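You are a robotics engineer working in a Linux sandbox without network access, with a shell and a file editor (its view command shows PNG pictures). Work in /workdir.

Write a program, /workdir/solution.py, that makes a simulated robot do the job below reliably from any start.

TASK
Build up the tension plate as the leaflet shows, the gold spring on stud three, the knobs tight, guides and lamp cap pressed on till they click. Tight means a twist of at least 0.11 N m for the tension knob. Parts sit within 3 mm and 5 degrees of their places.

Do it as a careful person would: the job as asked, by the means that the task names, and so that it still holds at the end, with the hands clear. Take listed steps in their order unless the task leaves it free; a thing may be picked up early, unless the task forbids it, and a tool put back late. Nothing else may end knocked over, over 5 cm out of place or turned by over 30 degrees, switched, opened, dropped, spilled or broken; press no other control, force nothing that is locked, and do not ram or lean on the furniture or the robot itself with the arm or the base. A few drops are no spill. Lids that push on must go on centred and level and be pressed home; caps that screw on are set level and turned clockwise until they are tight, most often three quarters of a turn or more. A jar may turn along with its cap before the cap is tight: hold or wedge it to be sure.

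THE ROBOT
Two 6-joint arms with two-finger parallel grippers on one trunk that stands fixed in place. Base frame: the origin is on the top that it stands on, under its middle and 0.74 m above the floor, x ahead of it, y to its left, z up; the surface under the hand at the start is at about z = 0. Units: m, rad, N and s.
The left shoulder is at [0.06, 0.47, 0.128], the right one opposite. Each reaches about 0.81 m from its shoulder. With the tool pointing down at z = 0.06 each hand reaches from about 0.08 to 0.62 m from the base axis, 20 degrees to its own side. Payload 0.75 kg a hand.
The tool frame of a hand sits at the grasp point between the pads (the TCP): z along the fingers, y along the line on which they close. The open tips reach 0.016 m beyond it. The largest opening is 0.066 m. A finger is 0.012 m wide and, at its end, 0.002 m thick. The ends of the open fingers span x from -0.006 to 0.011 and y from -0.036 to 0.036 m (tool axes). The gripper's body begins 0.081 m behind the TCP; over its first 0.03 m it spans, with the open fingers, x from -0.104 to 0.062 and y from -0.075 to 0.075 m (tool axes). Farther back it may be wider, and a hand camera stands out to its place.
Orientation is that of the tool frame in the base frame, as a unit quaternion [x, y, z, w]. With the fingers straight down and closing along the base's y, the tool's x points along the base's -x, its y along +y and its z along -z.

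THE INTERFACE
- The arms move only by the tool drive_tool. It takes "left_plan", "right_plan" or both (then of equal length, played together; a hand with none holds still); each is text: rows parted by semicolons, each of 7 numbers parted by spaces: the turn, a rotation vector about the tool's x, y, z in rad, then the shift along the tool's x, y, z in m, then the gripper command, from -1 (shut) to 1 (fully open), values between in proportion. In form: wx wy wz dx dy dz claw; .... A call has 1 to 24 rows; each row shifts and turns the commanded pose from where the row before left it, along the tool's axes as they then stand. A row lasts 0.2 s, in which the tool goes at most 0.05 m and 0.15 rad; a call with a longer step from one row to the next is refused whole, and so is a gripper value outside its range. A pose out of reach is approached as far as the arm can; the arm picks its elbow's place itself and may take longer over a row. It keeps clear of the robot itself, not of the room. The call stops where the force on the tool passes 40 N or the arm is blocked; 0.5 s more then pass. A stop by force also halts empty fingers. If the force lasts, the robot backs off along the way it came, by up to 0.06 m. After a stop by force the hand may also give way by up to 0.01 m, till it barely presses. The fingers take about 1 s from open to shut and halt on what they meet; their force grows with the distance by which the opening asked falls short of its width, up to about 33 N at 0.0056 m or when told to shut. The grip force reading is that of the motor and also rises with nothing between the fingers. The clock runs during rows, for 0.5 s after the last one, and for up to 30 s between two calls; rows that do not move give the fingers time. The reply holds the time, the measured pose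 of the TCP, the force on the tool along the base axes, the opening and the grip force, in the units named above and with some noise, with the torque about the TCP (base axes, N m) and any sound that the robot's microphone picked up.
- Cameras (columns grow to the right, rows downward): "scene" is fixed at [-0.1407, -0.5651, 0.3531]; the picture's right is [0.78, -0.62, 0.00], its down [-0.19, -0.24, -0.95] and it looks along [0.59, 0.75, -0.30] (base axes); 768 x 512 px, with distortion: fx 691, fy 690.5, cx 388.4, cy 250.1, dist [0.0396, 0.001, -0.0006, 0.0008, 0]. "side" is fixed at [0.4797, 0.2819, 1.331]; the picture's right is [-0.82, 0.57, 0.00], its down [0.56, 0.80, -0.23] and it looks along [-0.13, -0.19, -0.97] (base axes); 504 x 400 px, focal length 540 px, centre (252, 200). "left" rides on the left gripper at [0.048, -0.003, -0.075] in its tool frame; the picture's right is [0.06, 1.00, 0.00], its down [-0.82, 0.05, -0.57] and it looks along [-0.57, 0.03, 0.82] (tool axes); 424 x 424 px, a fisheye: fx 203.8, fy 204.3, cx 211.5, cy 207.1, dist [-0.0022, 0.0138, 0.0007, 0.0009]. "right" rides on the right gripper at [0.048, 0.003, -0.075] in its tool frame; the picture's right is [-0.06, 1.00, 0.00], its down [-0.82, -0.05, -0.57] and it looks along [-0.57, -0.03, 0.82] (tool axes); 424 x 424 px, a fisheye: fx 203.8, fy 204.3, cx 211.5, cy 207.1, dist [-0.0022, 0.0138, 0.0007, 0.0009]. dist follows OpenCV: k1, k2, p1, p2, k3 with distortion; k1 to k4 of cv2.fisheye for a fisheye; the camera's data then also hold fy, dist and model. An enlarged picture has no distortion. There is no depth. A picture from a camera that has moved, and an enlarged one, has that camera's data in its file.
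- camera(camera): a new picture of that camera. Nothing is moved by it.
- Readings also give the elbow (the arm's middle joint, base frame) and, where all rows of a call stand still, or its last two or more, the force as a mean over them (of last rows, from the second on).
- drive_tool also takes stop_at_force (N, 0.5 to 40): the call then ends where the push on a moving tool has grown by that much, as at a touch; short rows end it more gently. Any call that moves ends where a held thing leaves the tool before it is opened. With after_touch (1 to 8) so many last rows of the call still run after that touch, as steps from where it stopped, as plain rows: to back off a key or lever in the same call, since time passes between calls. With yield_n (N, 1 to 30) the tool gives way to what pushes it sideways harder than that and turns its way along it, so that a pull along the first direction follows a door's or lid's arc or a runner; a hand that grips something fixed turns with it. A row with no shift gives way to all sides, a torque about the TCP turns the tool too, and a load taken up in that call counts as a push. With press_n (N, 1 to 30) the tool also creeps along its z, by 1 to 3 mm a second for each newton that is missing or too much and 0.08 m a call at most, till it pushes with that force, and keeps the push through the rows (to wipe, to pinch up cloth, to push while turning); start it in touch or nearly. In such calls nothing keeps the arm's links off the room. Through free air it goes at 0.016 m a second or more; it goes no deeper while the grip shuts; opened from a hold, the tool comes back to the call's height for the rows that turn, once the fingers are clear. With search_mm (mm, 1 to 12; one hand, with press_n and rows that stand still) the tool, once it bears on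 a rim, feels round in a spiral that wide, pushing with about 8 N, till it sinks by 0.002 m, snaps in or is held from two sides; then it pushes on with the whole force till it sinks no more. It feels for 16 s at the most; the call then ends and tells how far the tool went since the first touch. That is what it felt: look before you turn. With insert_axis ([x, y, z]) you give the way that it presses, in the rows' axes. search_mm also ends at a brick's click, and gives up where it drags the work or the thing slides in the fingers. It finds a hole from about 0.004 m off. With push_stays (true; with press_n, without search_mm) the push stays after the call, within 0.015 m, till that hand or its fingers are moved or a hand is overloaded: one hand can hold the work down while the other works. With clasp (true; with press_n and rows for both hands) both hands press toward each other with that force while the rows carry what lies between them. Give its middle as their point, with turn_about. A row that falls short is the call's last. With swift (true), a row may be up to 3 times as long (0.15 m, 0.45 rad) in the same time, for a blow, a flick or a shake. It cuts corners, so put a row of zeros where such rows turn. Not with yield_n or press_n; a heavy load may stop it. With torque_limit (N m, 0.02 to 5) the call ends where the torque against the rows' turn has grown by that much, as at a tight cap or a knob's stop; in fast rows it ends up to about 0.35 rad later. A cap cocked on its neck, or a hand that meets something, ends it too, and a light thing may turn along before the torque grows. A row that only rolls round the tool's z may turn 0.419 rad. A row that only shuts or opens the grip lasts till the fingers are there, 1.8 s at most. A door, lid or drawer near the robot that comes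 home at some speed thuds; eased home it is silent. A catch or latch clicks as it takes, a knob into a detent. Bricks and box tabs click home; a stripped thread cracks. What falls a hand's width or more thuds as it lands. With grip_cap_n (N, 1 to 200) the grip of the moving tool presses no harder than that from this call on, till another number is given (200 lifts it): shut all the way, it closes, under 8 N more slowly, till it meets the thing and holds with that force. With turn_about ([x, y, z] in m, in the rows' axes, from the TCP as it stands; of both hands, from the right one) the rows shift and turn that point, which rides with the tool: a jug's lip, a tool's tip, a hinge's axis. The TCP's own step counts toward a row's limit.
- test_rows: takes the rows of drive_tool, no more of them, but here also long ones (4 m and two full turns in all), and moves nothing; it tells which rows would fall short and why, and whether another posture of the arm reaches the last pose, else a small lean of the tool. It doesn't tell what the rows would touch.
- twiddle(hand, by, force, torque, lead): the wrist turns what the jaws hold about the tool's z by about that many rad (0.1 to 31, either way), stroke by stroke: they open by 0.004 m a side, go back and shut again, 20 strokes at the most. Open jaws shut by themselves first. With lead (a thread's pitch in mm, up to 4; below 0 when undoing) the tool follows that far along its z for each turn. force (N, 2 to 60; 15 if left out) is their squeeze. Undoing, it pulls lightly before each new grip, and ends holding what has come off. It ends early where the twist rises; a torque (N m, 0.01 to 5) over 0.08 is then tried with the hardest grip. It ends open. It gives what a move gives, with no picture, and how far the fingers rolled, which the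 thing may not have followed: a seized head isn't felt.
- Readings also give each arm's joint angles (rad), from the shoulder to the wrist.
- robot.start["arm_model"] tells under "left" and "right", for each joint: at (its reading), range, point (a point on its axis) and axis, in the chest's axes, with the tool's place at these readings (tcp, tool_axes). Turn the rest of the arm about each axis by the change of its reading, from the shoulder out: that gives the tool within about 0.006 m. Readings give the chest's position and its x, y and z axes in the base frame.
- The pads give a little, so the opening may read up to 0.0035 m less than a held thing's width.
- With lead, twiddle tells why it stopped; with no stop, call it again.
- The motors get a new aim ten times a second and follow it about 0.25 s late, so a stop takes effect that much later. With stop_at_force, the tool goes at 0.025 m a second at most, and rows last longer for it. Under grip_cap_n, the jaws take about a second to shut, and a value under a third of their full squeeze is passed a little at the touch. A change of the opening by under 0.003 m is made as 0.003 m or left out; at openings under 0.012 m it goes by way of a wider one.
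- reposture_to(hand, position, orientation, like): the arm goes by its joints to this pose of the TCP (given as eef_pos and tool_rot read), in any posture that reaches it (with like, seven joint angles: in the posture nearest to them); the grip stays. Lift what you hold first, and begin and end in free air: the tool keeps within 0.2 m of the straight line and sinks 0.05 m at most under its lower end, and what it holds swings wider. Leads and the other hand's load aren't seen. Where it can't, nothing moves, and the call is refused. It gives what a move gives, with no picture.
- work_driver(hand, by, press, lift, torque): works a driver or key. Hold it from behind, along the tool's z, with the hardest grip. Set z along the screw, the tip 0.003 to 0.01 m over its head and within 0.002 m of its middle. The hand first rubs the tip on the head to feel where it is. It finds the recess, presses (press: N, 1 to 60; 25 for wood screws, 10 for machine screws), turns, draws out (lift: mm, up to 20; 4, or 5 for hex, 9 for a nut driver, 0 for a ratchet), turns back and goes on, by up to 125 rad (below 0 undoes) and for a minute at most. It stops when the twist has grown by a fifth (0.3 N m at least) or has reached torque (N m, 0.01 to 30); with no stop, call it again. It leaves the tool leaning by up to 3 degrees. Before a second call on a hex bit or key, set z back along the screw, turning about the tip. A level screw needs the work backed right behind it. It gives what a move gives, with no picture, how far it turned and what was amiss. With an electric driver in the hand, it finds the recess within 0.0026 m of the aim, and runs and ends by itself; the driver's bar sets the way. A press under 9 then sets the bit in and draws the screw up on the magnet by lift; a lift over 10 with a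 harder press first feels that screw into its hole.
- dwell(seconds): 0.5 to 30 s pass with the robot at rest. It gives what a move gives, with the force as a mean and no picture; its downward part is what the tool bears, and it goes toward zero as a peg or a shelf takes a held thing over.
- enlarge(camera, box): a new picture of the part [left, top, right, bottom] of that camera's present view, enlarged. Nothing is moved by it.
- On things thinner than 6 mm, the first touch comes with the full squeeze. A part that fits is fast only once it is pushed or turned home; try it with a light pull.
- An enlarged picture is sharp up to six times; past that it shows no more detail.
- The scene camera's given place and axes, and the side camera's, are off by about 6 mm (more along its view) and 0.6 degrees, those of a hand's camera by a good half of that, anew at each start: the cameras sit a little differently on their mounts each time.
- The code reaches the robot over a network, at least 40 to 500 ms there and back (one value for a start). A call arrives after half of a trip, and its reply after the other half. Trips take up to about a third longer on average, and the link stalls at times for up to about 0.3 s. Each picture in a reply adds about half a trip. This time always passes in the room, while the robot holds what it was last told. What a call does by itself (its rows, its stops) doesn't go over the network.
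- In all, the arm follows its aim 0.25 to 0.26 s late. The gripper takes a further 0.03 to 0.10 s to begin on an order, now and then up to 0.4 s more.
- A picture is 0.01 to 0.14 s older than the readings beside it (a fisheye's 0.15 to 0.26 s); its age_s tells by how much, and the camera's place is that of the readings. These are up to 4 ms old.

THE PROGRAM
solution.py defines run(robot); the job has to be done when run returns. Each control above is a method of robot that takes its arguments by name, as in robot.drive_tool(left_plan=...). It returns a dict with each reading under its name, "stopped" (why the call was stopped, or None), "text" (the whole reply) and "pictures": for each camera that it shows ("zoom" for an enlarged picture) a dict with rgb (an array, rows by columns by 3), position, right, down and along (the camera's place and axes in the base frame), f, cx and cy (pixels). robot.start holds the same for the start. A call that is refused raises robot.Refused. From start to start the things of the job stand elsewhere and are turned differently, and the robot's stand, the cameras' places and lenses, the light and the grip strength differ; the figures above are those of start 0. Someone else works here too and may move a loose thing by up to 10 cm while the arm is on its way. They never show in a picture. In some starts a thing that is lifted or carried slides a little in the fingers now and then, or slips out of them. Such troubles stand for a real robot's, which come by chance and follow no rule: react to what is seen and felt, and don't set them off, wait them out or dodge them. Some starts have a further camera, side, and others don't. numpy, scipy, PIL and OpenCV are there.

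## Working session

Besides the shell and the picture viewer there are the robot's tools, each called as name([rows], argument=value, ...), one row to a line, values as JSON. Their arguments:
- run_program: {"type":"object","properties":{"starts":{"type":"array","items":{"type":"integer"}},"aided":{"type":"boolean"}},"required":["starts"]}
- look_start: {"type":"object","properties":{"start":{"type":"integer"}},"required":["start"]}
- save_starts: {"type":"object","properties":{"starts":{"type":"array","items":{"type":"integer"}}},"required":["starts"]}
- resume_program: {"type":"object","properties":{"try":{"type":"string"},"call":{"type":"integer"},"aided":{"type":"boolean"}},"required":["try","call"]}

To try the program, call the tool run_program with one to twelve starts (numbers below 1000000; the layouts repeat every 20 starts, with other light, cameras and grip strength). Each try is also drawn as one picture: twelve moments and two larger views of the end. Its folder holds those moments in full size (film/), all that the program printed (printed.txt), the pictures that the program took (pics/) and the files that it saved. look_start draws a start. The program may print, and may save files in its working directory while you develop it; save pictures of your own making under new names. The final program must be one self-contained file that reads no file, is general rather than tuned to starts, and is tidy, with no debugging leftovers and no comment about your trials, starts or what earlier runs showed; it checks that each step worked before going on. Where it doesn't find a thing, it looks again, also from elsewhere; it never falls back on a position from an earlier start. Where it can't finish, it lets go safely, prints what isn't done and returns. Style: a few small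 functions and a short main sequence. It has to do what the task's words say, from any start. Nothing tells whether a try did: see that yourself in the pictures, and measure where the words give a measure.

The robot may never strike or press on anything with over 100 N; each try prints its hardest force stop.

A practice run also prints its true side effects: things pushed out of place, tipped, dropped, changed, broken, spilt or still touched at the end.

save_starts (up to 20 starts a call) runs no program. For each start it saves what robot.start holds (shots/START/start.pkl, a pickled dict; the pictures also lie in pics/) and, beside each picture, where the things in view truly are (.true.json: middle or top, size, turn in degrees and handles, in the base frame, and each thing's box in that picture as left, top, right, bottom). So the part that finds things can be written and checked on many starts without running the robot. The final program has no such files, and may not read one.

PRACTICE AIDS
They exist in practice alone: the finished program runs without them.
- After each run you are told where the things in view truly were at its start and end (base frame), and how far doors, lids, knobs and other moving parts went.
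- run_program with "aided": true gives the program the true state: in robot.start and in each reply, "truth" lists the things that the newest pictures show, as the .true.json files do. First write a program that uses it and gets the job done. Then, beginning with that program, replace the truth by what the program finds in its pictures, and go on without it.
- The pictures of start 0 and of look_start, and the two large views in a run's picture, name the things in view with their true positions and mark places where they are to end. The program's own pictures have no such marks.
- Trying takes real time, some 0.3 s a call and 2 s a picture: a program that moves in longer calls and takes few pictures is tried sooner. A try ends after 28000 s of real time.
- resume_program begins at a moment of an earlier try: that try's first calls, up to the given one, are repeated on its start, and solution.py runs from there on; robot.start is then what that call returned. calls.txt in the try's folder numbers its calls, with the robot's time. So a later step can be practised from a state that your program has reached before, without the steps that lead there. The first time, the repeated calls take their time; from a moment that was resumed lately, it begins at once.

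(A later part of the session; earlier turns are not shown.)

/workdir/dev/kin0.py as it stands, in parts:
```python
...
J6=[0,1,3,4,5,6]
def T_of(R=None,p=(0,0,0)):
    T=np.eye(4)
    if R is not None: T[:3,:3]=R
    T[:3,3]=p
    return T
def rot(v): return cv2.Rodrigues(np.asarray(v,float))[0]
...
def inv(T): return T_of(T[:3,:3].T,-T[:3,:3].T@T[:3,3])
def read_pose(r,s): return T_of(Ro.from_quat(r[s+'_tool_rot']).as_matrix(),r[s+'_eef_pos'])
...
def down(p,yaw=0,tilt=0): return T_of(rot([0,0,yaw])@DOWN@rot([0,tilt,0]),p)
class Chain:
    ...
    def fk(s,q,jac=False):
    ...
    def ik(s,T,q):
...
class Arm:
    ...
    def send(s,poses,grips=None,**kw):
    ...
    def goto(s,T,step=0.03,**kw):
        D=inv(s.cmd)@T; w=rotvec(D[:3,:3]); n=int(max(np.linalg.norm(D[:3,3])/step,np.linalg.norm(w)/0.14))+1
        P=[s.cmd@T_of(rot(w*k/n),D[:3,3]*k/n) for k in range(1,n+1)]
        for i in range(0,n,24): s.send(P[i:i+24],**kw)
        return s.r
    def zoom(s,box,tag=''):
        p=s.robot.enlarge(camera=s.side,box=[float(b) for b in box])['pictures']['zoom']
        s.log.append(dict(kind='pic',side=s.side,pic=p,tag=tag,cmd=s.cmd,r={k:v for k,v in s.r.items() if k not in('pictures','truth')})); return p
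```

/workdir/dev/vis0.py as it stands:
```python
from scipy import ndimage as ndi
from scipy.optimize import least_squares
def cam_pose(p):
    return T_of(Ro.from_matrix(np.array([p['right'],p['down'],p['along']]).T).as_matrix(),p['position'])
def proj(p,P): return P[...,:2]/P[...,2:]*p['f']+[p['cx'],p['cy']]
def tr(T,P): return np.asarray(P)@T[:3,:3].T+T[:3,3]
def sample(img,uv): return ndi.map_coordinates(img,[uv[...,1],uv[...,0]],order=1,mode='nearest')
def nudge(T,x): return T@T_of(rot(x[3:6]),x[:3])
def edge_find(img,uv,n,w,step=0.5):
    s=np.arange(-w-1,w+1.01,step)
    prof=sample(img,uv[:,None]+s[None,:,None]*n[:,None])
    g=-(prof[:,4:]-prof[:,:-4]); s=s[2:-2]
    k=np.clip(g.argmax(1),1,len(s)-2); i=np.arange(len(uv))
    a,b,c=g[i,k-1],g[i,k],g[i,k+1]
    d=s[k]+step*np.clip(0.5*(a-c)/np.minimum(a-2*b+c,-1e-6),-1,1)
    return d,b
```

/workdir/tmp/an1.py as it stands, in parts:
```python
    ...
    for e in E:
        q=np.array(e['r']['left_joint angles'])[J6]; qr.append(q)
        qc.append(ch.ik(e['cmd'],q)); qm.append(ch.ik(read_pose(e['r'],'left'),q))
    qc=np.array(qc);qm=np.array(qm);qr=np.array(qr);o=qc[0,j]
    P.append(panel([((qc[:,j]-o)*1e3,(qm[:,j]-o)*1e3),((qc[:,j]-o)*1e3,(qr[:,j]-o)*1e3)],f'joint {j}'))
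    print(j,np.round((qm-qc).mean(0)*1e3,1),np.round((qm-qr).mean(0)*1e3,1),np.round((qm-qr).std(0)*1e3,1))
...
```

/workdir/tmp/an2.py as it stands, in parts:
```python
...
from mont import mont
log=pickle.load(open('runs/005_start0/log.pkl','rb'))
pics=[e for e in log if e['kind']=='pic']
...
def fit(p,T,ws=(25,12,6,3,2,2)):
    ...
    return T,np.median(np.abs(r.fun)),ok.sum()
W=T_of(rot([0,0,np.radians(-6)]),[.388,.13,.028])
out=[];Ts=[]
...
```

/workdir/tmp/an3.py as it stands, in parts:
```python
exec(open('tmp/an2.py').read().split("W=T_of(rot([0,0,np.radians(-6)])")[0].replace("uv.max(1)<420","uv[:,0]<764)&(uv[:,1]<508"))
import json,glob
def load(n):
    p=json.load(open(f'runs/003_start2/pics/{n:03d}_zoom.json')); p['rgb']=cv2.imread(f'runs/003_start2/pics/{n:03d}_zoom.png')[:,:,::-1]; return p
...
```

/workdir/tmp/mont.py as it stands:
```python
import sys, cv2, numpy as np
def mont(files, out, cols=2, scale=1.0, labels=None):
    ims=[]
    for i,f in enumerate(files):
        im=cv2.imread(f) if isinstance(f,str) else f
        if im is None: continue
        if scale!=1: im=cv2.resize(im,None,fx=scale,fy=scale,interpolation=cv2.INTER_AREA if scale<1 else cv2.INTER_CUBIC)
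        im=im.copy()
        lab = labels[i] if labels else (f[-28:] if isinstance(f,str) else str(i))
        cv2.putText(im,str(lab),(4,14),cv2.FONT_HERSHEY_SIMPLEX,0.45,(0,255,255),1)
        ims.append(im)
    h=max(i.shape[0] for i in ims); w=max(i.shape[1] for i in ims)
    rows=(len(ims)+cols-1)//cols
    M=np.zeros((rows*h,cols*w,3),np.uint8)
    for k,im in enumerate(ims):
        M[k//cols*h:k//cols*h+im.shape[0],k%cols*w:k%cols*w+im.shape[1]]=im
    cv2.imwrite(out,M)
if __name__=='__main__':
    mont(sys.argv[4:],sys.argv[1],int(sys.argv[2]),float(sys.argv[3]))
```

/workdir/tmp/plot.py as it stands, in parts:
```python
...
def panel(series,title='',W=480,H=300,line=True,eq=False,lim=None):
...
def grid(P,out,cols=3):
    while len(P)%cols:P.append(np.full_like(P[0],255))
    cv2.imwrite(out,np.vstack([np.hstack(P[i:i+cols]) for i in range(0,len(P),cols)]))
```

View /workdir/tmp/a.png

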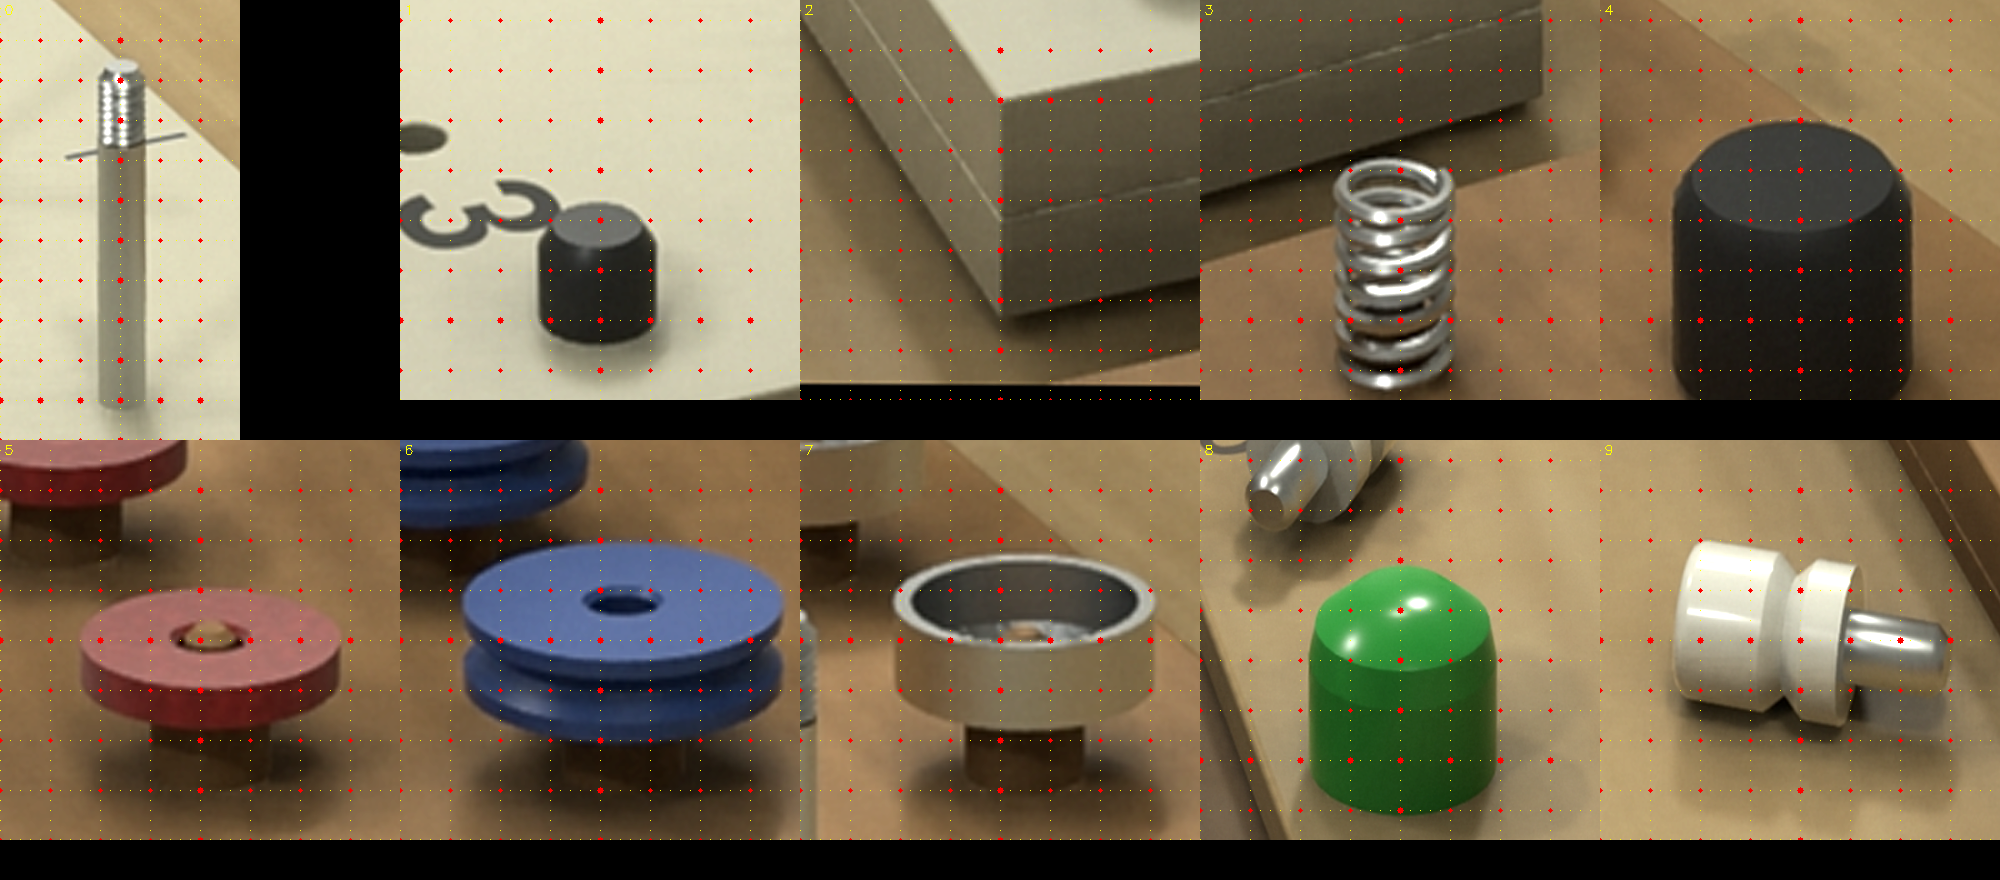

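```bash
cd /workdir; cat > dev/exp1.py <<'E'
def run(robot):
    log=[dict(kind='start',r={k:v for k,v in robot.start.items() if k!='pictures'})]
    L=Arm(robot,'left',log)
    try:
        L.goto(down((.37,.14,.13),0))
        q=L.ch.ik(L.cmd,L.q)
        for j in range(6):
            st=[0.003,0.006,0.005,0.006,0.006,0.006][j]
            for k,sg in enumerate([1]*8+[-1]*16+[1]*16+[-1]*8):
                q[j]+=sg*st
                L.send([L.ch.fk(q)]); log[-1]['j']=j
                if 7<=k<40: L.zoom([92,60,332,300],f'h{j}')
    finally:
        pickle.dump(log,open('log.pkl','wb'))
E
cat dev/kin0.py dev/exp1.py > solution.py
```

```text
(no output)
```

run_program(starts=[0])

```text
start 0: the program ran to its end; ended at 311 s after 487 calls; force stops 0; side effects: none; picture: runs/006_start0/film.png
truly, at the start (base frame, m): tension plate middle [0.388, 0.13, 0.039], turned -6.0 degrees; felt washer middle [0.273, 0.394, 0.027], turned 0.0 degrees; tension disc middle [0.343, 0.395, 0.029], turned 0.0 degrees; spring seat middle [0.413, 0.395, 0.029], turned 0.0 degrees; spring middle [0.346, -0.199, 0.03], turned 0.0 degrees; felt washer middle [0.273, 0.332, 0.027], turned 0.0 degrees; tension disc middle [0.343, 0.333, 0.029], turned 0.0 degrees; spring seat middle [0.413, 0.333, 0.029], turned 0.0 degrees; spring middle [0.346, -0.075, 0.03], turned 0.0 degrees; felt washer middle [0.274, 0.27, 0.027], turned 0.0 degrees; tension disc middle [0.344, 0.271, 0.029], turned 0.0 degrees; spring seat middle [0.414, 0.271, 0.029], turned 0.0 degrees; spring middle [0.346, -0.137, 0.03], turned 0.0 degrees; tension knob middle [0.416, -0.075, 0.031], turned 0.0 degrees; thread guide middle [0.199, -0.057, 0.013], turned -2.0 degrees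; tension knob middle [0.416, -0.137, 0.031], turned 0.0 degrees
truly, at the end (base frame, m): tension plate middle [0.388, 0.13, 0.039], turned -6.0 degrees; felt washer middle [0.273, 0.394, 0.027], turned 0.0 degrees; tension disc middle [0.343, 0.395, 0.029], turned 0.0 degrees; spring seat middle [0.413, 0.395, 0.029], turned 0.0 degrees; spring middle [0.346, -0.199, 0.03], turned 0.0 degrees; felt washer middle [0.273, 0.332, 0.027], turned 0.0 degrees; tension disc middle [0.343, 0.333, 0.029], turned 0.0 degrees; spring seat middle [0.413, 0.333, 0.029], turned 0.0 degrees; spring middle [0.346, -0.075, 0.03], turned 0.0 degrees; felt washer middle [0.274, 0.27, 0.027], turned 0.0 degrees; tension disc middle [0.344, 0.271, 0.029], turned 0.0 degrees; spring seat middle [0.414, 0.271, 0.029], turned 0.0 degrees; spring middle [0.346, -0.137, 0.03], turned 0.0 degrees; tension knob middle [0.416, -0.075, 0.031], turned 0.0 degrees; thread guide middle [0.199, -0.057, 0.013], turned -2.0 degrees; tension knob middle [0.416, -0.137, 0.031], turned 0.0 degrees
```

```bash
cd /workdir; cat > tmp/an4.py <<'E'
exec(open('tmp/an2.py').read().split("W=T_of(rot([0,0,np.radians(-6)])")[0].replace('005_start0','006_start0'))
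from plot import *
W=T_of(rot([0,0,np.radians(-6)]),[.388,.13,.03])
ch=Chain(log[0]['r'],'left')
st=pickle.load(open('shots/0/start.pkl','rb'))
X=inv(ch.T0)@cam_pose(st['pictures']['left']); print(X.round(4))
Pn=[];T=None;Q=[]
for j in range(6):
    E=[e for e in pics if e['tag']==f'h{j}']
    qc=[];qm=[];qt=[]
    for e in E:
        p=e['pic'];C=cam_pose(p)
        q=np.array(e['r']['left_joint angles'])[J6]
        T,res,n=fit(p,inv(C)@W) if T is None else fit(p,T,(8,3,2))
        qc.append(ch.ik(e['cmd'],q)); qm.append(ch.ik(C@inv(X),q)); qt.append(ch.ik(W@inv(T)@inv(X),q))
    qc=np.array(qc);qm=np.array(qm);qt=np.array(qt);o=qc[0,j]
    Pn.append(panel([((qc[:,j]-o)*1e3,(qm[:,j]-o)*1e3),((qc[:,j]-o)*1e3,(qt[:,j]-(qt-qm)[:,j].mean()-o)*1e3)],f'joint {j}'))
    print(j,np.round((qm-qc).mean(0)*1e3,1),np.round((qt-qm).mean(0)*1e3,1),np.round((qt-qm).std(0)*1e3,1))
grid(Pn,'tmp/a.png')
E
python3 tmp/an4.py
```

```text
[[ 0.0611 -0.8168 -0.5737  0.0479]
 [ 0.9981  0.0506  0.0342 -0.003 ]
 [ 0.0011 -0.5747  0.8183 -0.0742]
 [ 0.      0.      0.      1.    ]]
0 [-1.5  6.5 -0.1  2.9 -0.9 -1.9] [ -92.  -126.6  198.7  145.6 -163.6 -111.4] [ 7.5  6.5  8.3  9.9  8.3 10.9]
1 [-0.4  3.6 -0.5  3.9  0.1 -3.8] [-135.6   -3.3    5.8  203.7   -1.9 -102.1] [ 75.  224.3 350.6 103.6 290.6  23.7]
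2 [-1.5  7.8 -2.3  3.2  1.7 -4.6] [ -86.9 -124.3  193.3  138.4 -157.7 -103.5] [ 5.3  9.8 14.5  8.6  7.9  7.2]
3 [-1.7  3.4 -1.9  2.7  0.  -2.7] [  313.4   943.1  -617.2  -370.3   984.4 -1050.7] [125.3  98.  280.4 396.6 173.4  71.7]
4 [-1.3  2.5 -2.5  3.3  0.1 -2.4] [  335.1   968.7  -671.9  -440.2  1011.8 -1062.3] [ 0.3  1.8  3.6  1.5 28.5  0.5]
5 [-1.3  2.1 -1.5  2.9 -0.1 -1. ] [  335.1   970.4  -673.8  -439.6  1013.1 -1065. ] [ 0.3  0.3  0.8  1.5  2.1 26.6]
numpy/_core/fromnumeric.py:3860: RuntimeWarning: Mean of empty slice.
  return _methods._mean(a, axis=axis, dtype=dtype,
numpy/_core/_methods.py:144: RuntimeWarning: invalid value encountered in scalar divide
  ret = ret.dtype.type(ret / rcount)
```

View /workdir/tmp/a.png

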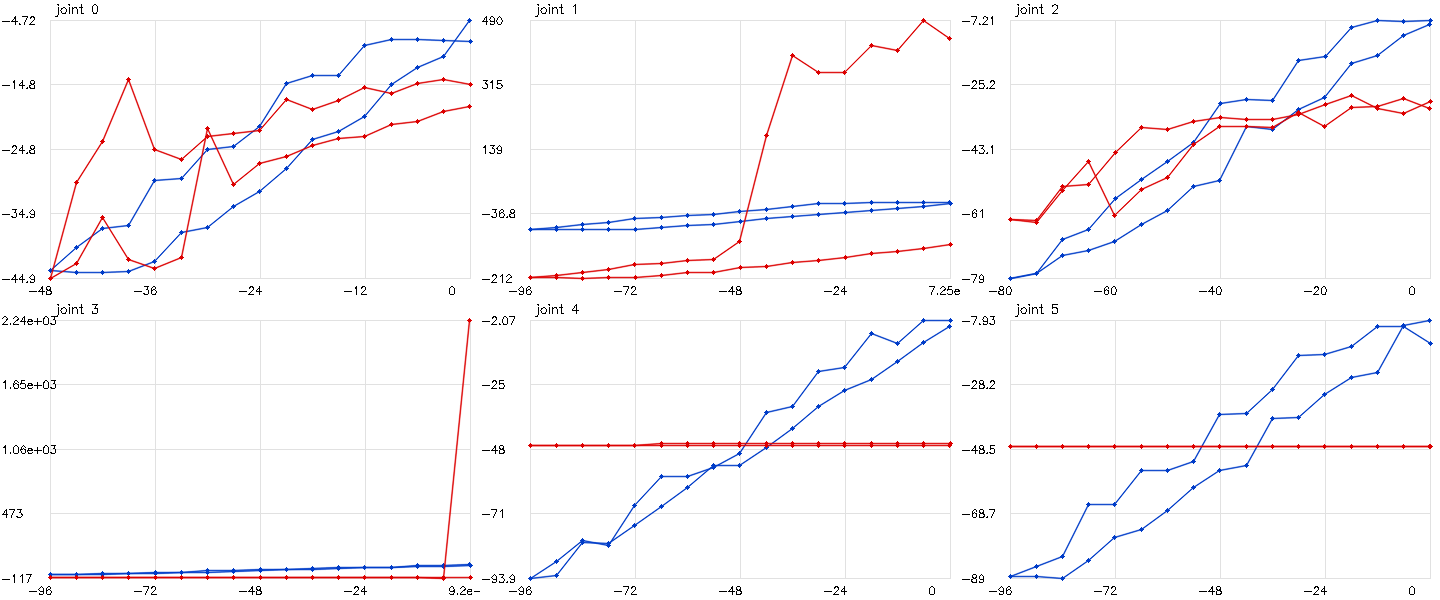

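```bash
cd /workdir; python3 - <<'E'
s=open('tmp/an4.py').read()
s=s.replace("T,res,n=fit(p,inv(C)@W) if T is None else fit(p,T,(8,3,2))","T,res,n=fit(p,inv(T_of(rot(np.radians([.85,-.1,1.65]))@C[:3,:3],C[:3,3]+[-.0038,-.001,.0063]))@W,(10,6,3,2))\n        if res>.1: print('bad',j,res,n)")
open('tmp/an4.py','w').write(s)
E
python3 tmp/an4.py | tail -20
```

```text
[[ 0.0611 -0.8168 -0.5737  0.0479]
 [ 0.9981  0.0506  0.0342 -0.003 ]
 [ 0.0011 -0.5747  0.8183 -0.0742]
 [ 0.      0.      0.      1.    ]]
0 [-1.5  6.5 -0.1  2.9 -0.9 -1.9] [  9.2  -7.2 -10.5 -11.5  30.3  39.5] [1.4 0.7 1.1 1.4 1.7 0.7]
1 [-0.4  3.6 -0.5  3.9  0.1 -3.8] [  9.3  -7.1 -11.1 -11.5  30.2  39.3] [0.8 1.6 2.  1.1 2.4 0.9]
2 [-1.5  7.8 -2.3  3.2  1.7 -4.6] [  9.2  -7.2 -10.7 -11.5  29.9  39.2] [0.7 0.9 1.7 1.1 1.7 0.9]
3 [-1.7  3.4 -1.9  2.7  0.  -2.7] [  9.4  -7.2 -10.6 -11.9  30.   39.5] [0.7 0.9 1.5 1.5 2.5 0.7]
4 [-1.3  2.5 -2.5  3.3  0.1 -2.4] [  9.5  -6.8 -11.1 -11.6  30.6  39.6] [0.6 0.8 1.4 0.8 1.2 0.6]
5 [-1.3  2.1 -1.5  2.9 -0.1 -1. ] [  9.4  -6.4 -11.6 -11.6  30.8  39.3] [0.6 0.9 1.4 1.  1.7 1.5]
```

View /workdir/tmp/a.png

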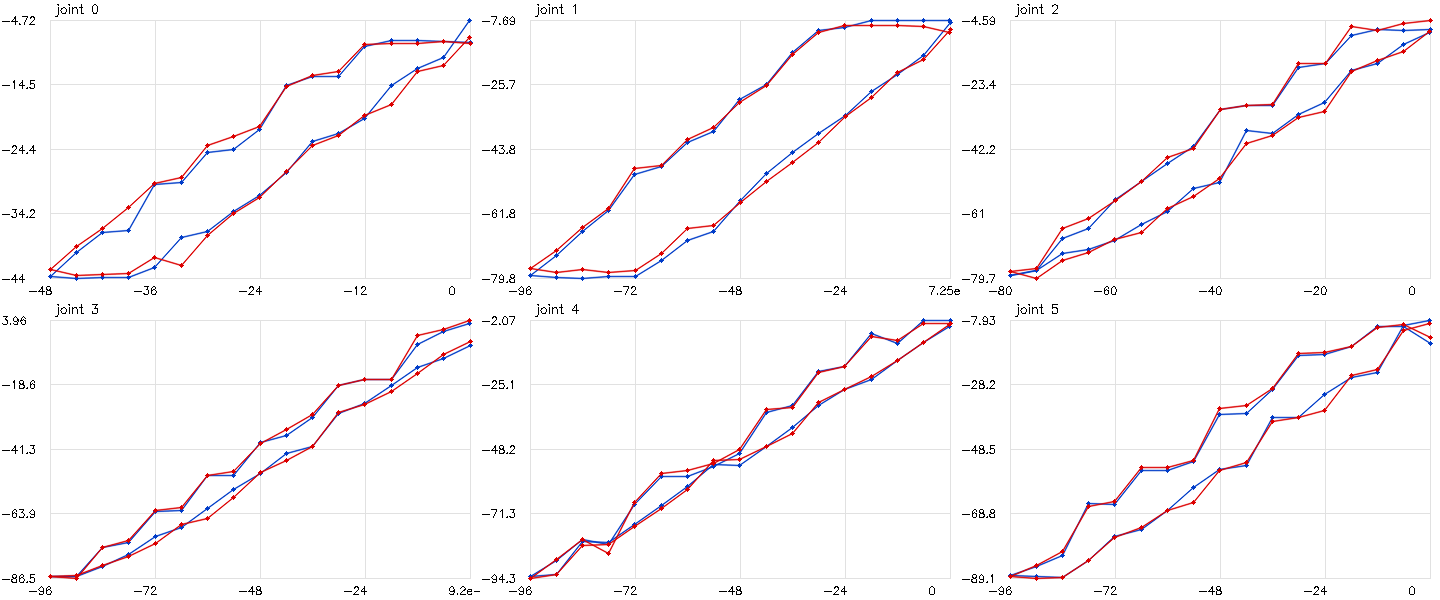

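```bash
cd /workdir; cat > dev/exp1.py <<'E'
def run(robot):
    log=[dict(kind='start',r={k:v for k,v in robot.start.items() if k!='pictures'})]
    L=Arm(robot,'left',log)
    def dw(tag,s=0.5):
        r=robot.dwell(seconds=s); log.append(dict(kind='move',j=tag,cmd=L.cmd,r={k:v for k,v in r.items() if k not in('pictures','truth')}))
    try:
        L.goto(down((.37,.14,.13),0))
        for k in range(30): dw(0)
        for k in range(30): L.send([L.cmd]); log[-1]['j']=1
        for k in range(30): L.send([L.cmd]*8); log[-1]['j']=2
        for k in range(60): L.send([T_of(p=[0,0,-.0003])@L.cmd]); log[-1]['j']=3
        for k in range(60): L.send([T_of(p=[.0003,0,0])@L.cmd]); log[-1]['j']=4
        A=L.cmd.copy(); B=T_of(p=[-.01,.01,.02])@A
        for k in range(25):
            L.goto(B); L.goto(A); log[-1]['j']=5
    finally:
        pickle.dump(log,open('log.pkl','wb'))
E
cat dev/kin0.py dev/exp1.py > solution.py; cat > tmp/an5.py <<'E'
import sys; sys.path+=['dev','tmp']
from kin0 import *; from plot import *; import glob
log=pickle.load(open(sorted(glob.glob('runs/*/log.pkl'))[-1],'rb'))
ch=Chain(log[0]['r'],'left');P=[]
for j in sorted({e['j'] for e in log if 'j' in e}):
    E=[e for e in log if e.get('j')==j]
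    t=np.array([e['r']['t'] for e in E]); d=np.array([np.array(e['r']['left_eef_pos'])-e['cmd'][:3,3] for e in E])*1e3
    P.append(panel([(t,d[:,i]) for i in range(3)],f'{j} pos-cmd xyz'))
    dq=np.array([ch.ik(read_pose(e['r'],'left'),np.array(e['r']['left_joint angles'])[J6])-ch.ik(e['cmd'],np.array(e['r']['left_joint angles'])[J6]) for e in E])*1e3
    P.append(panel([(t,dq[:,i]) for i in range(6)],f'{j} q-qc'))
grid(P,'tmp/a.png',4)
E
```

```text
(no output)
```

run_program(starts=[0])

```text
start 0: the program ran to its end; ended at 282 s after 261 calls; force stops 0; side effects: none; picture: runs/007_start0/film.png
truly, at the start (base frame, m): tension plate middle [0.388, 0.13, 0.039], turned -6.0 degrees; felt washer middle [0.273, 0.394, 0.027], turned 0.0 degrees; tension disc middle [0.343, 0.395, 0.029], turned 0.0 degrees; spring seat middle [0.413, 0.395, 0.029], turned 0.0 degrees; spring middle [0.346, -0.199, 0.03], turned 0.0 degrees; felt washer middle [0.273, 0.332, 0.027], turned 0.0 degrees; tension disc middle [0.343, 0.333, 0.029], turned 0.0 degrees; spring seat middle [0.413, 0.333, 0.029], turned 0.0 degrees; spring middle [0.346, -0.075, 0.03], turned 0.0 degrees; felt washer middle [0.274, 0.27, 0.027], turned 0.0 degrees; tension disc middle [0.344, 0.271, 0.029], turned 0.0 degrees; spring seat middle [0.414, 0.271, 0.029], turned 0.0 degrees; spring middle [0.346, -0.137, 0.03], turned 0.0 degrees; tension knob middle [0.416, -0.075, 0.031], turned 0.0 degrees; thread guide middle [0.199, -0.057, 0.013], turned -2.0 degrees; tension knob middle [0.416, -0.137, 0.031], turned 0.0 degrees
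truly, at the end (base frame, m): tension plate middle [0.388, 0.13, 0.039], turned -6.0 degrees; felt washer middle [0.273, 0.394, 0.027], turned 0.0 degrees; tension disc middle [0.343, 0.395, 0.029], turned 0.0 degrees; spring seat middle [0.413, 0.395, 0.029], turned 0.0 degrees; spring middle [0.346, -0.199, 0.03], turned 0.0 degrees; felt washer middle [0.273, 0.332, 0.027], turned 0.0 degrees; tension disc middle [0.343, 0.333, 0.029], turned 0.0 degrees; spring seat middle [0.413, 0.333, 0.029], turned 0.0 degrees; spring middle [0.346, -0.075, 0.03], turned 0.0 degrees; felt washer middle [0.274, 0.27, 0.027], turned 0.0 degrees; tension disc middle [0.344, 0.271, 0.029], turned 0.0 degrees; spring seat middle [0.414, 0.271, 0.029], turned 0.0 degrees; spring middle [0.346, -0.137, 0.03], turned 0.0 degrees; tension knob middle [0.416, -0.075, 0.031], turned 0.0 degrees; thread guide middle [0.199, -0.057, 0.013], turned -2.0 degrees; tension knob middle [0.416, -0.137, 0.031], turned 0.0 degrees
```

```bash
cd /workdir; python3 tmp/an5.py
```

```text
(no output)
```

View /workdir/tmp/a.png

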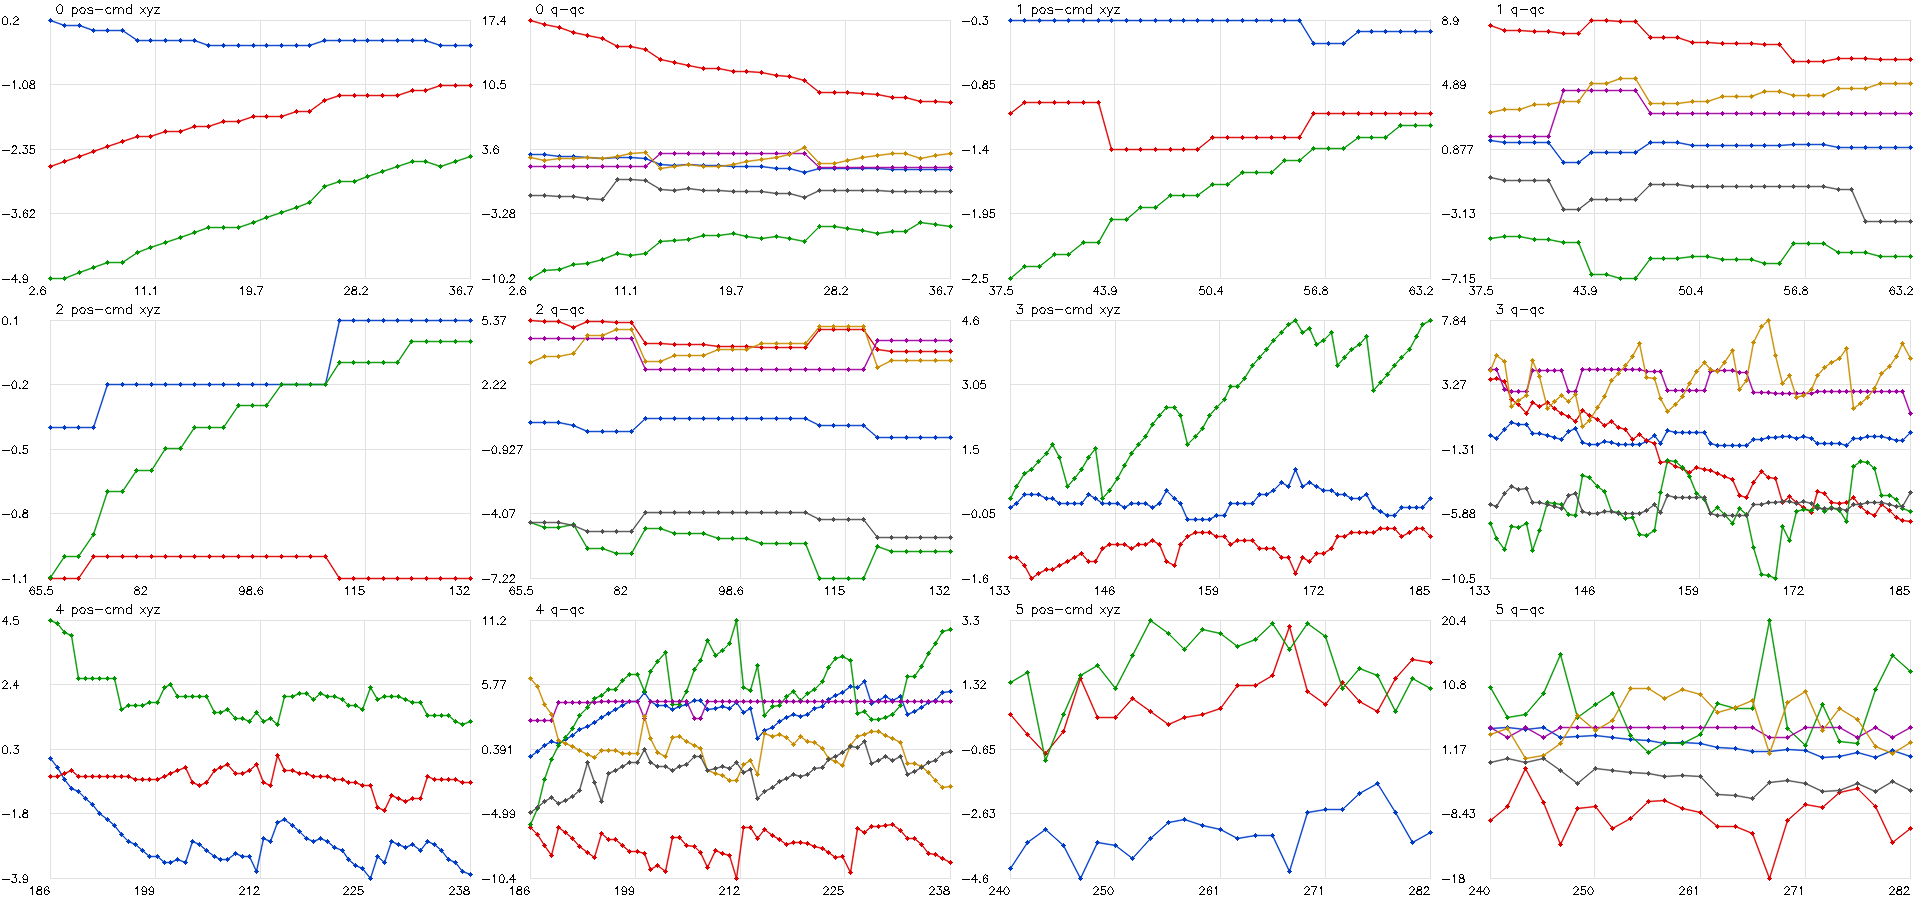

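```bash
cd /workdir; ls runs dev tmp; cat > tmp/an6.py <<'E'
import sys; sys.path+=['dev','tmp']
from kin0 import *
log=pickle.load(open('runs/006_start0/log.pkl','rb'))
ch=Chain(log[0]['r'],'left')
for j in range(6):
    E=[e for e in log if e.get('j')==j]; D=[];Tq=[]
    for e in E:
        r=e['r'];q=ch.ik(read_pose(r,'left'),np.array(r['left_joint angles'])[J6]); qc=ch.ik(e['cmd'],q)
        J=ch.fk(q,True)[1]; Tq.append((J.T@np.r_[r['left_ft_force'],r['left_moment']])[j]); D.append((qc-q)[j])
    c=np.polyfit(D,Tq,1); print(j,c.round(3),np.corrcoef(D,Tq)[0,1].round(2),np.std(D).round(4),np.std(Tq).round(3))
E
python3 tmp/an6.py
```

```text
dev:
exp1.py
kin0.py
vis0.py

runs:
002_start2
003_start2
004_start0
005_start0
006_start0
007_start0

tmp:
Ts.pkl
a.png
an1.py
an2.py
an3.py
an4.py
an5.py
b.png
mont.py
plot.py
top.png
0 [-10.22   -0.015] -0.24 0.0054 0.228
1 [-13.091   0.063] -0.67 0.0129 0.252
2 [-4.8351e+01 -2.8000e-02] -0.65 0.0061 0.455
3 [-10.439  -0.039] -0.45 0.0049 0.113
4 [-2.8089e+01  2.1000e-02] -0.57 0.0045 0.223
5 [-2.733 -0.   ] -0.65 0.0075 0.031
```

```bash
cd /workdir; cat > dev/kin1.py <<'E'
import numpy as np, pickle, time
import cv2
from scipy import ndimage as ndi
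from scipy.optimize import least_squares
from scipy.spatial.transform import Rotation as Ro
J6=[0,1,3,4,5,6]
BAND=np.array([4,10,5,4,3,5])*1e-3
LOG=[]
def frame(R=None,p=(0,0,0)):
    T=np.eye(4)
    if R is not None: T[:3,:3]=R
    T[:3,3]=p
    return T
def rot(v): return cv2.Rodrigues(np.asarray(v,float))[0]
def rotvec(R): return Ro.from_matrix(R).as_rotvec()
def inv(T): return frame(T[:3,:3].T,-T[:3,:3].T@T[:3,3])
def tr(T,P): return np.asarray(P)@T[:3,:3].T+T[:3,3]
def nudge(T,x): return T@frame(rot(x[3:6]),x[:3])
def read_pose(r,s): return frame(Ro.from_quat(r[s+'_tool_rot']).as_matrix(),r[s+'_eef_pos'])
def cam_pose(p): return frame(Ro.from_matrix(np.array([p['right'],p['down'],p['along']]).T).as_matrix(),p['position'])
DOWN=np.diag([-1.,1,-1])
def down(p,yaw=0,tilt=0): return frame(rot([0,0,yaw])@DOWN@rot([0,tilt,0]),p)
def proj(p,P):
    if p.get('model')=='fisheye':
        r=np.linalg.norm(P[...,:2],axis=-1,keepdims=True)+1e-12; th=np.arctan2(r,P[...,2:]); k=p['dist']
        return P[...,:2]/r*th*(1+k[0]*th**2+k[1]*th**4+k[2]*th**6+k[3]*th**8)*[p['f'],p['fy']]+[p['cx'],p['cy']]
    return P[...,:2]/P[...,2:]*p['f']+[p['cx'],p['cy']]
def slim(r): return {k:v for k,v in r.items() if k not in('pictures','truth')}
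class Arm:
    def __init__(s,robot,side,start=None):
        st=start or robot.start
        s.robot=robot;s.side=side
        m=st['arm_model'][side]; c=np.array(st['chest position'])
        s.q0=np.array(m['at'])[J6]; s.pt=np.array(m['point'])[J6]+c
        s.ax=np.array(m['axis'])[J6]; s.ax/=np.linalg.norm(s.ax,axis=1)[:,None]
        s.range=np.array(m['range'])[J6]
        s.T0=frame(Ro.from_matrix(np.array(m['tool_axes']).T).as_matrix(),np.array(m['tcp'])+c)
        s.lens={k:v for k,v in st['pictures'][side].items() if k!='rgb'}
        s.X=inv(s.T0)@cam_pose(s.lens)
        s.lead=np.zeros(6); s.grip=1; s.note(st)
    def fk(s,q,jac=False):
        T=np.eye(4); A=[];P=[]
        for a,p,d in zip(s.ax,s.pt,q-s.q0):
            A.append(T[:3,:3]@a);P.append(T[:3,:3]@p+T[:3,3])
            R=rot(a*d); T=T@frame(R,p-R@p)
        T=T@s.T0
        if not jac: return T
        A=np.array(A);P=np.array(P)
        return T,np.vstack([np.cross(A,T[:3,3]-P).T,A.T])
    def ik(s,T,q):
        q=np.array(q,float)
        for _ in range(60):
            F,J=s.fk(q,True)
            e=np.r_[T[:3,3]-F[:3,3],rotvec(T[:3,:3]@F[:3,:3].T)]
            if np.abs(e).max()<1e-6: return q
            d=np.linalg.solve(J.T@J+1e-6*np.eye(6),J.T@e)
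            q+=d*min(1,0.3/np.abs(d).max())
        return None
    def posture(s,T):
        w=T[:3,3]-0.2*T[:3,2]-s.pt[1]
        if np.linalg.norm(w)>0.595: return None
        q=np.array([np.arctan2(w[1],w[0])*s.ax[0][2],.3,1.3,0,1.4,0])
        F,J=s.fk(q,True); x=F[:3,:3].T@T[:3,0]; q[5]=np.arctan2(x[1],x[0])*np.sign(J[3:,5]@F[:3,2])
        q=s.ik(T,q)
        if q is None: return None
        q[5]=(q[5]+np.pi)%(2*np.pi)-np.pi
        return q if np.all((q>s.range[:,0]+.06)&(q<s.range[:,1]-.06)) and q[4]>.2 else None
    def note(s,r):
        s.r=r; s.q=s.ik(read_pose(r,s.side),np.array(r[s.side+'_joint angles'])[J6])
    def pose(s): return s.fk(s.q)
    def play(s,path,gain=0.9,hold=0,**kw):
        for i in range(0,len(path),23):
            C=s.fk(s.q+s.lead); last=s.q; rows=[]; lead=s.lead.copy()
            for q in path[i:i+23]:
                d=q-last; w=np.clip(np.abs(d)/(0.25*BAND),0,1)
                lead+=w*(gain*BAND*np.sign(d)-lead); last=q
                P=s.fk(q+lead); D=inv(C)@P; C=P
                rows.append(' '.join(f'{v:.6f}' for v in [*rotvec(D[:3,:3]),*D[:3,3],s.grip]))
            if i+23>=len(path): rows+=[f'0 0 0 0 0 0 {s.grip}']*min(hold,24-len(rows))
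            s.note(s.robot.drive_tool(**{s.side+'_plan':';'.join(rows)},**kw))
            s.lead=np.clip(last+lead-s.q,-BAND,BAND)
            LOG.append(dict(kind='move',side=s.side,goal=last,lead=lead,q=s.q,r=slim(s.r)))
            if s.r['stopped']: print('stopped',s.r['stopped']); s.lead*=0; break
    def move(s,T,step=0.03,q=None,**kw):
        q=s.ik(T,s.q) if q is None else q
        a=s.pose()[:3,3]; n=int(max(np.linalg.norm(T[:3,3]-a)/step,np.abs(q-s.q).sum()/(step*4)*.7,np.abs(q-s.q).max()/.09))+1
        path=[]
        for t in np.arange(1,n+1)/n:
            m=s.q+(q-s.q)*t; k=s.ik(frame(s.fk(m)[:3,:3],a+(T[:3,3]-a)*t),m); path.append(m if k is None else k)
        s.play(path,**kw)
    def go(s,T): s.move(T,q=s.posture(T),hold=2)
    def keep(s,p,tag):
        LOG.append(dict(kind='pic',side=s.side,pic=p,tag=tag,r=slim(s.r))); return p
    def zoom(s,box,tag=''): return s.keep(s.robot.enlarge(camera=s.side,box=[float(b) for b in box])['pictures']['zoom'],tag)
    def raw(s,tag=''): return s.keep(s.robot.camera(camera=s.side)['pictures'][s.side],tag)
    def look(s,P,margin=8,tag=''):
        uv=proj(s.lens,tr(inv(s.pose()@s.X),P))
        return s.zoom(np.clip([*(uv.min(0)-margin),*(uv.max(0)+margin)],0,424),tag)
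E
cat > dev/exp2.py <<'E'
def run(robot):
    LOG.append(dict(kind='start',r=robot.start))
    pl=[t for t in robot.start['truth'] if t['name']=='tension plate'][0]
    W=frame(rot([0,0,np.radians(pl['yaw'])]),[*pl['centre'][:2],.03])
    corners=tr(W,[[a,b,0] for a in(-.115,.115) for b in(-.06,.06)])
    arms=[Arm(robot,'left'),Arm(robot,'right')]; rng=np.random.default_rng(1)
    park=lambda A:A.go(down((.3,.45 if A.side=='left' else -.45,.27)))
    try:
        for A in arms: park(A)
        for A in arms:
            sg=1 if A.side=='left' else -1
            for x,y in [(.3,.45),(.43,.45),(.43,.27),(.3,.27),(.3,.08),(.42,.1)]:
                A.go(down((x,y*sg,.22))); A.raw('survey')
            for b in ([112,107,312,307],[110,130,190,210],[235,135,315,215]): A.zoom(b,'finger open')
            for g in (0,-.5,-1):
                A.grip=g; A.play([A.q],hold=6); A.zoom([162,130,262,230],f'finger {g}')
            A.grip=1
            n=0
            while n<16:
                c=W[:3,3]*[1,1,0]+[rng.uniform(-.15,.08),rng.uniform(-.15,.15)+sg*.05,rng.uniform(.14,.24)]
                t=rng.uniform(0,.8)*(n%2);a=rng.uniform(-np.pi,np.pi)
                T=down(c,rng.uniform(-np.pi,np.pi)); T[:3,:3]=rot([t*np.cos(a),t*np.sin(a),0])@T[:3,:3]
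                if c[0]>.42 or c[0]<.2 or A.posture(T) is None: continue
                uv=proj(A.lens,tr(inv(T@A.X),corners))
                if uv[:,1].max()>235 or np.linalg.norm(uv-210,axis=1).max()>185+n*0: 
                    if rng.random()>.0005 : continue
                if T[2,2]>-.9 and c[2]<.2: continue
                A.go(T); A.look(corners,20,'calib'); n+=1
            park(A)
        A=arms[0]
        for k in range(10):
            T=down((rng.uniform(.25,.42),rng.uniform(.1,.4),.16),rng.uniform(-1,1)); A.go(T)
            for i in range(5): A.move(T,step=.002); LOG[-1].update(tag='settle',T=T,i=i)
            for i in range(8):
                T=frame(p=(0,0,-.002))@T; A.move(T,step=.001); LOG[-1].update(tag='descend',T=T,i=i)
    finally:
        pickle.dump(LOG,open('log.pkl','wb'))
E
cat dev/kin1.py dev/exp2.py > solution.py; df -h /workdir | tail -1
```

```text
/dev/vda        252G  1.8G   80G   3% /
```

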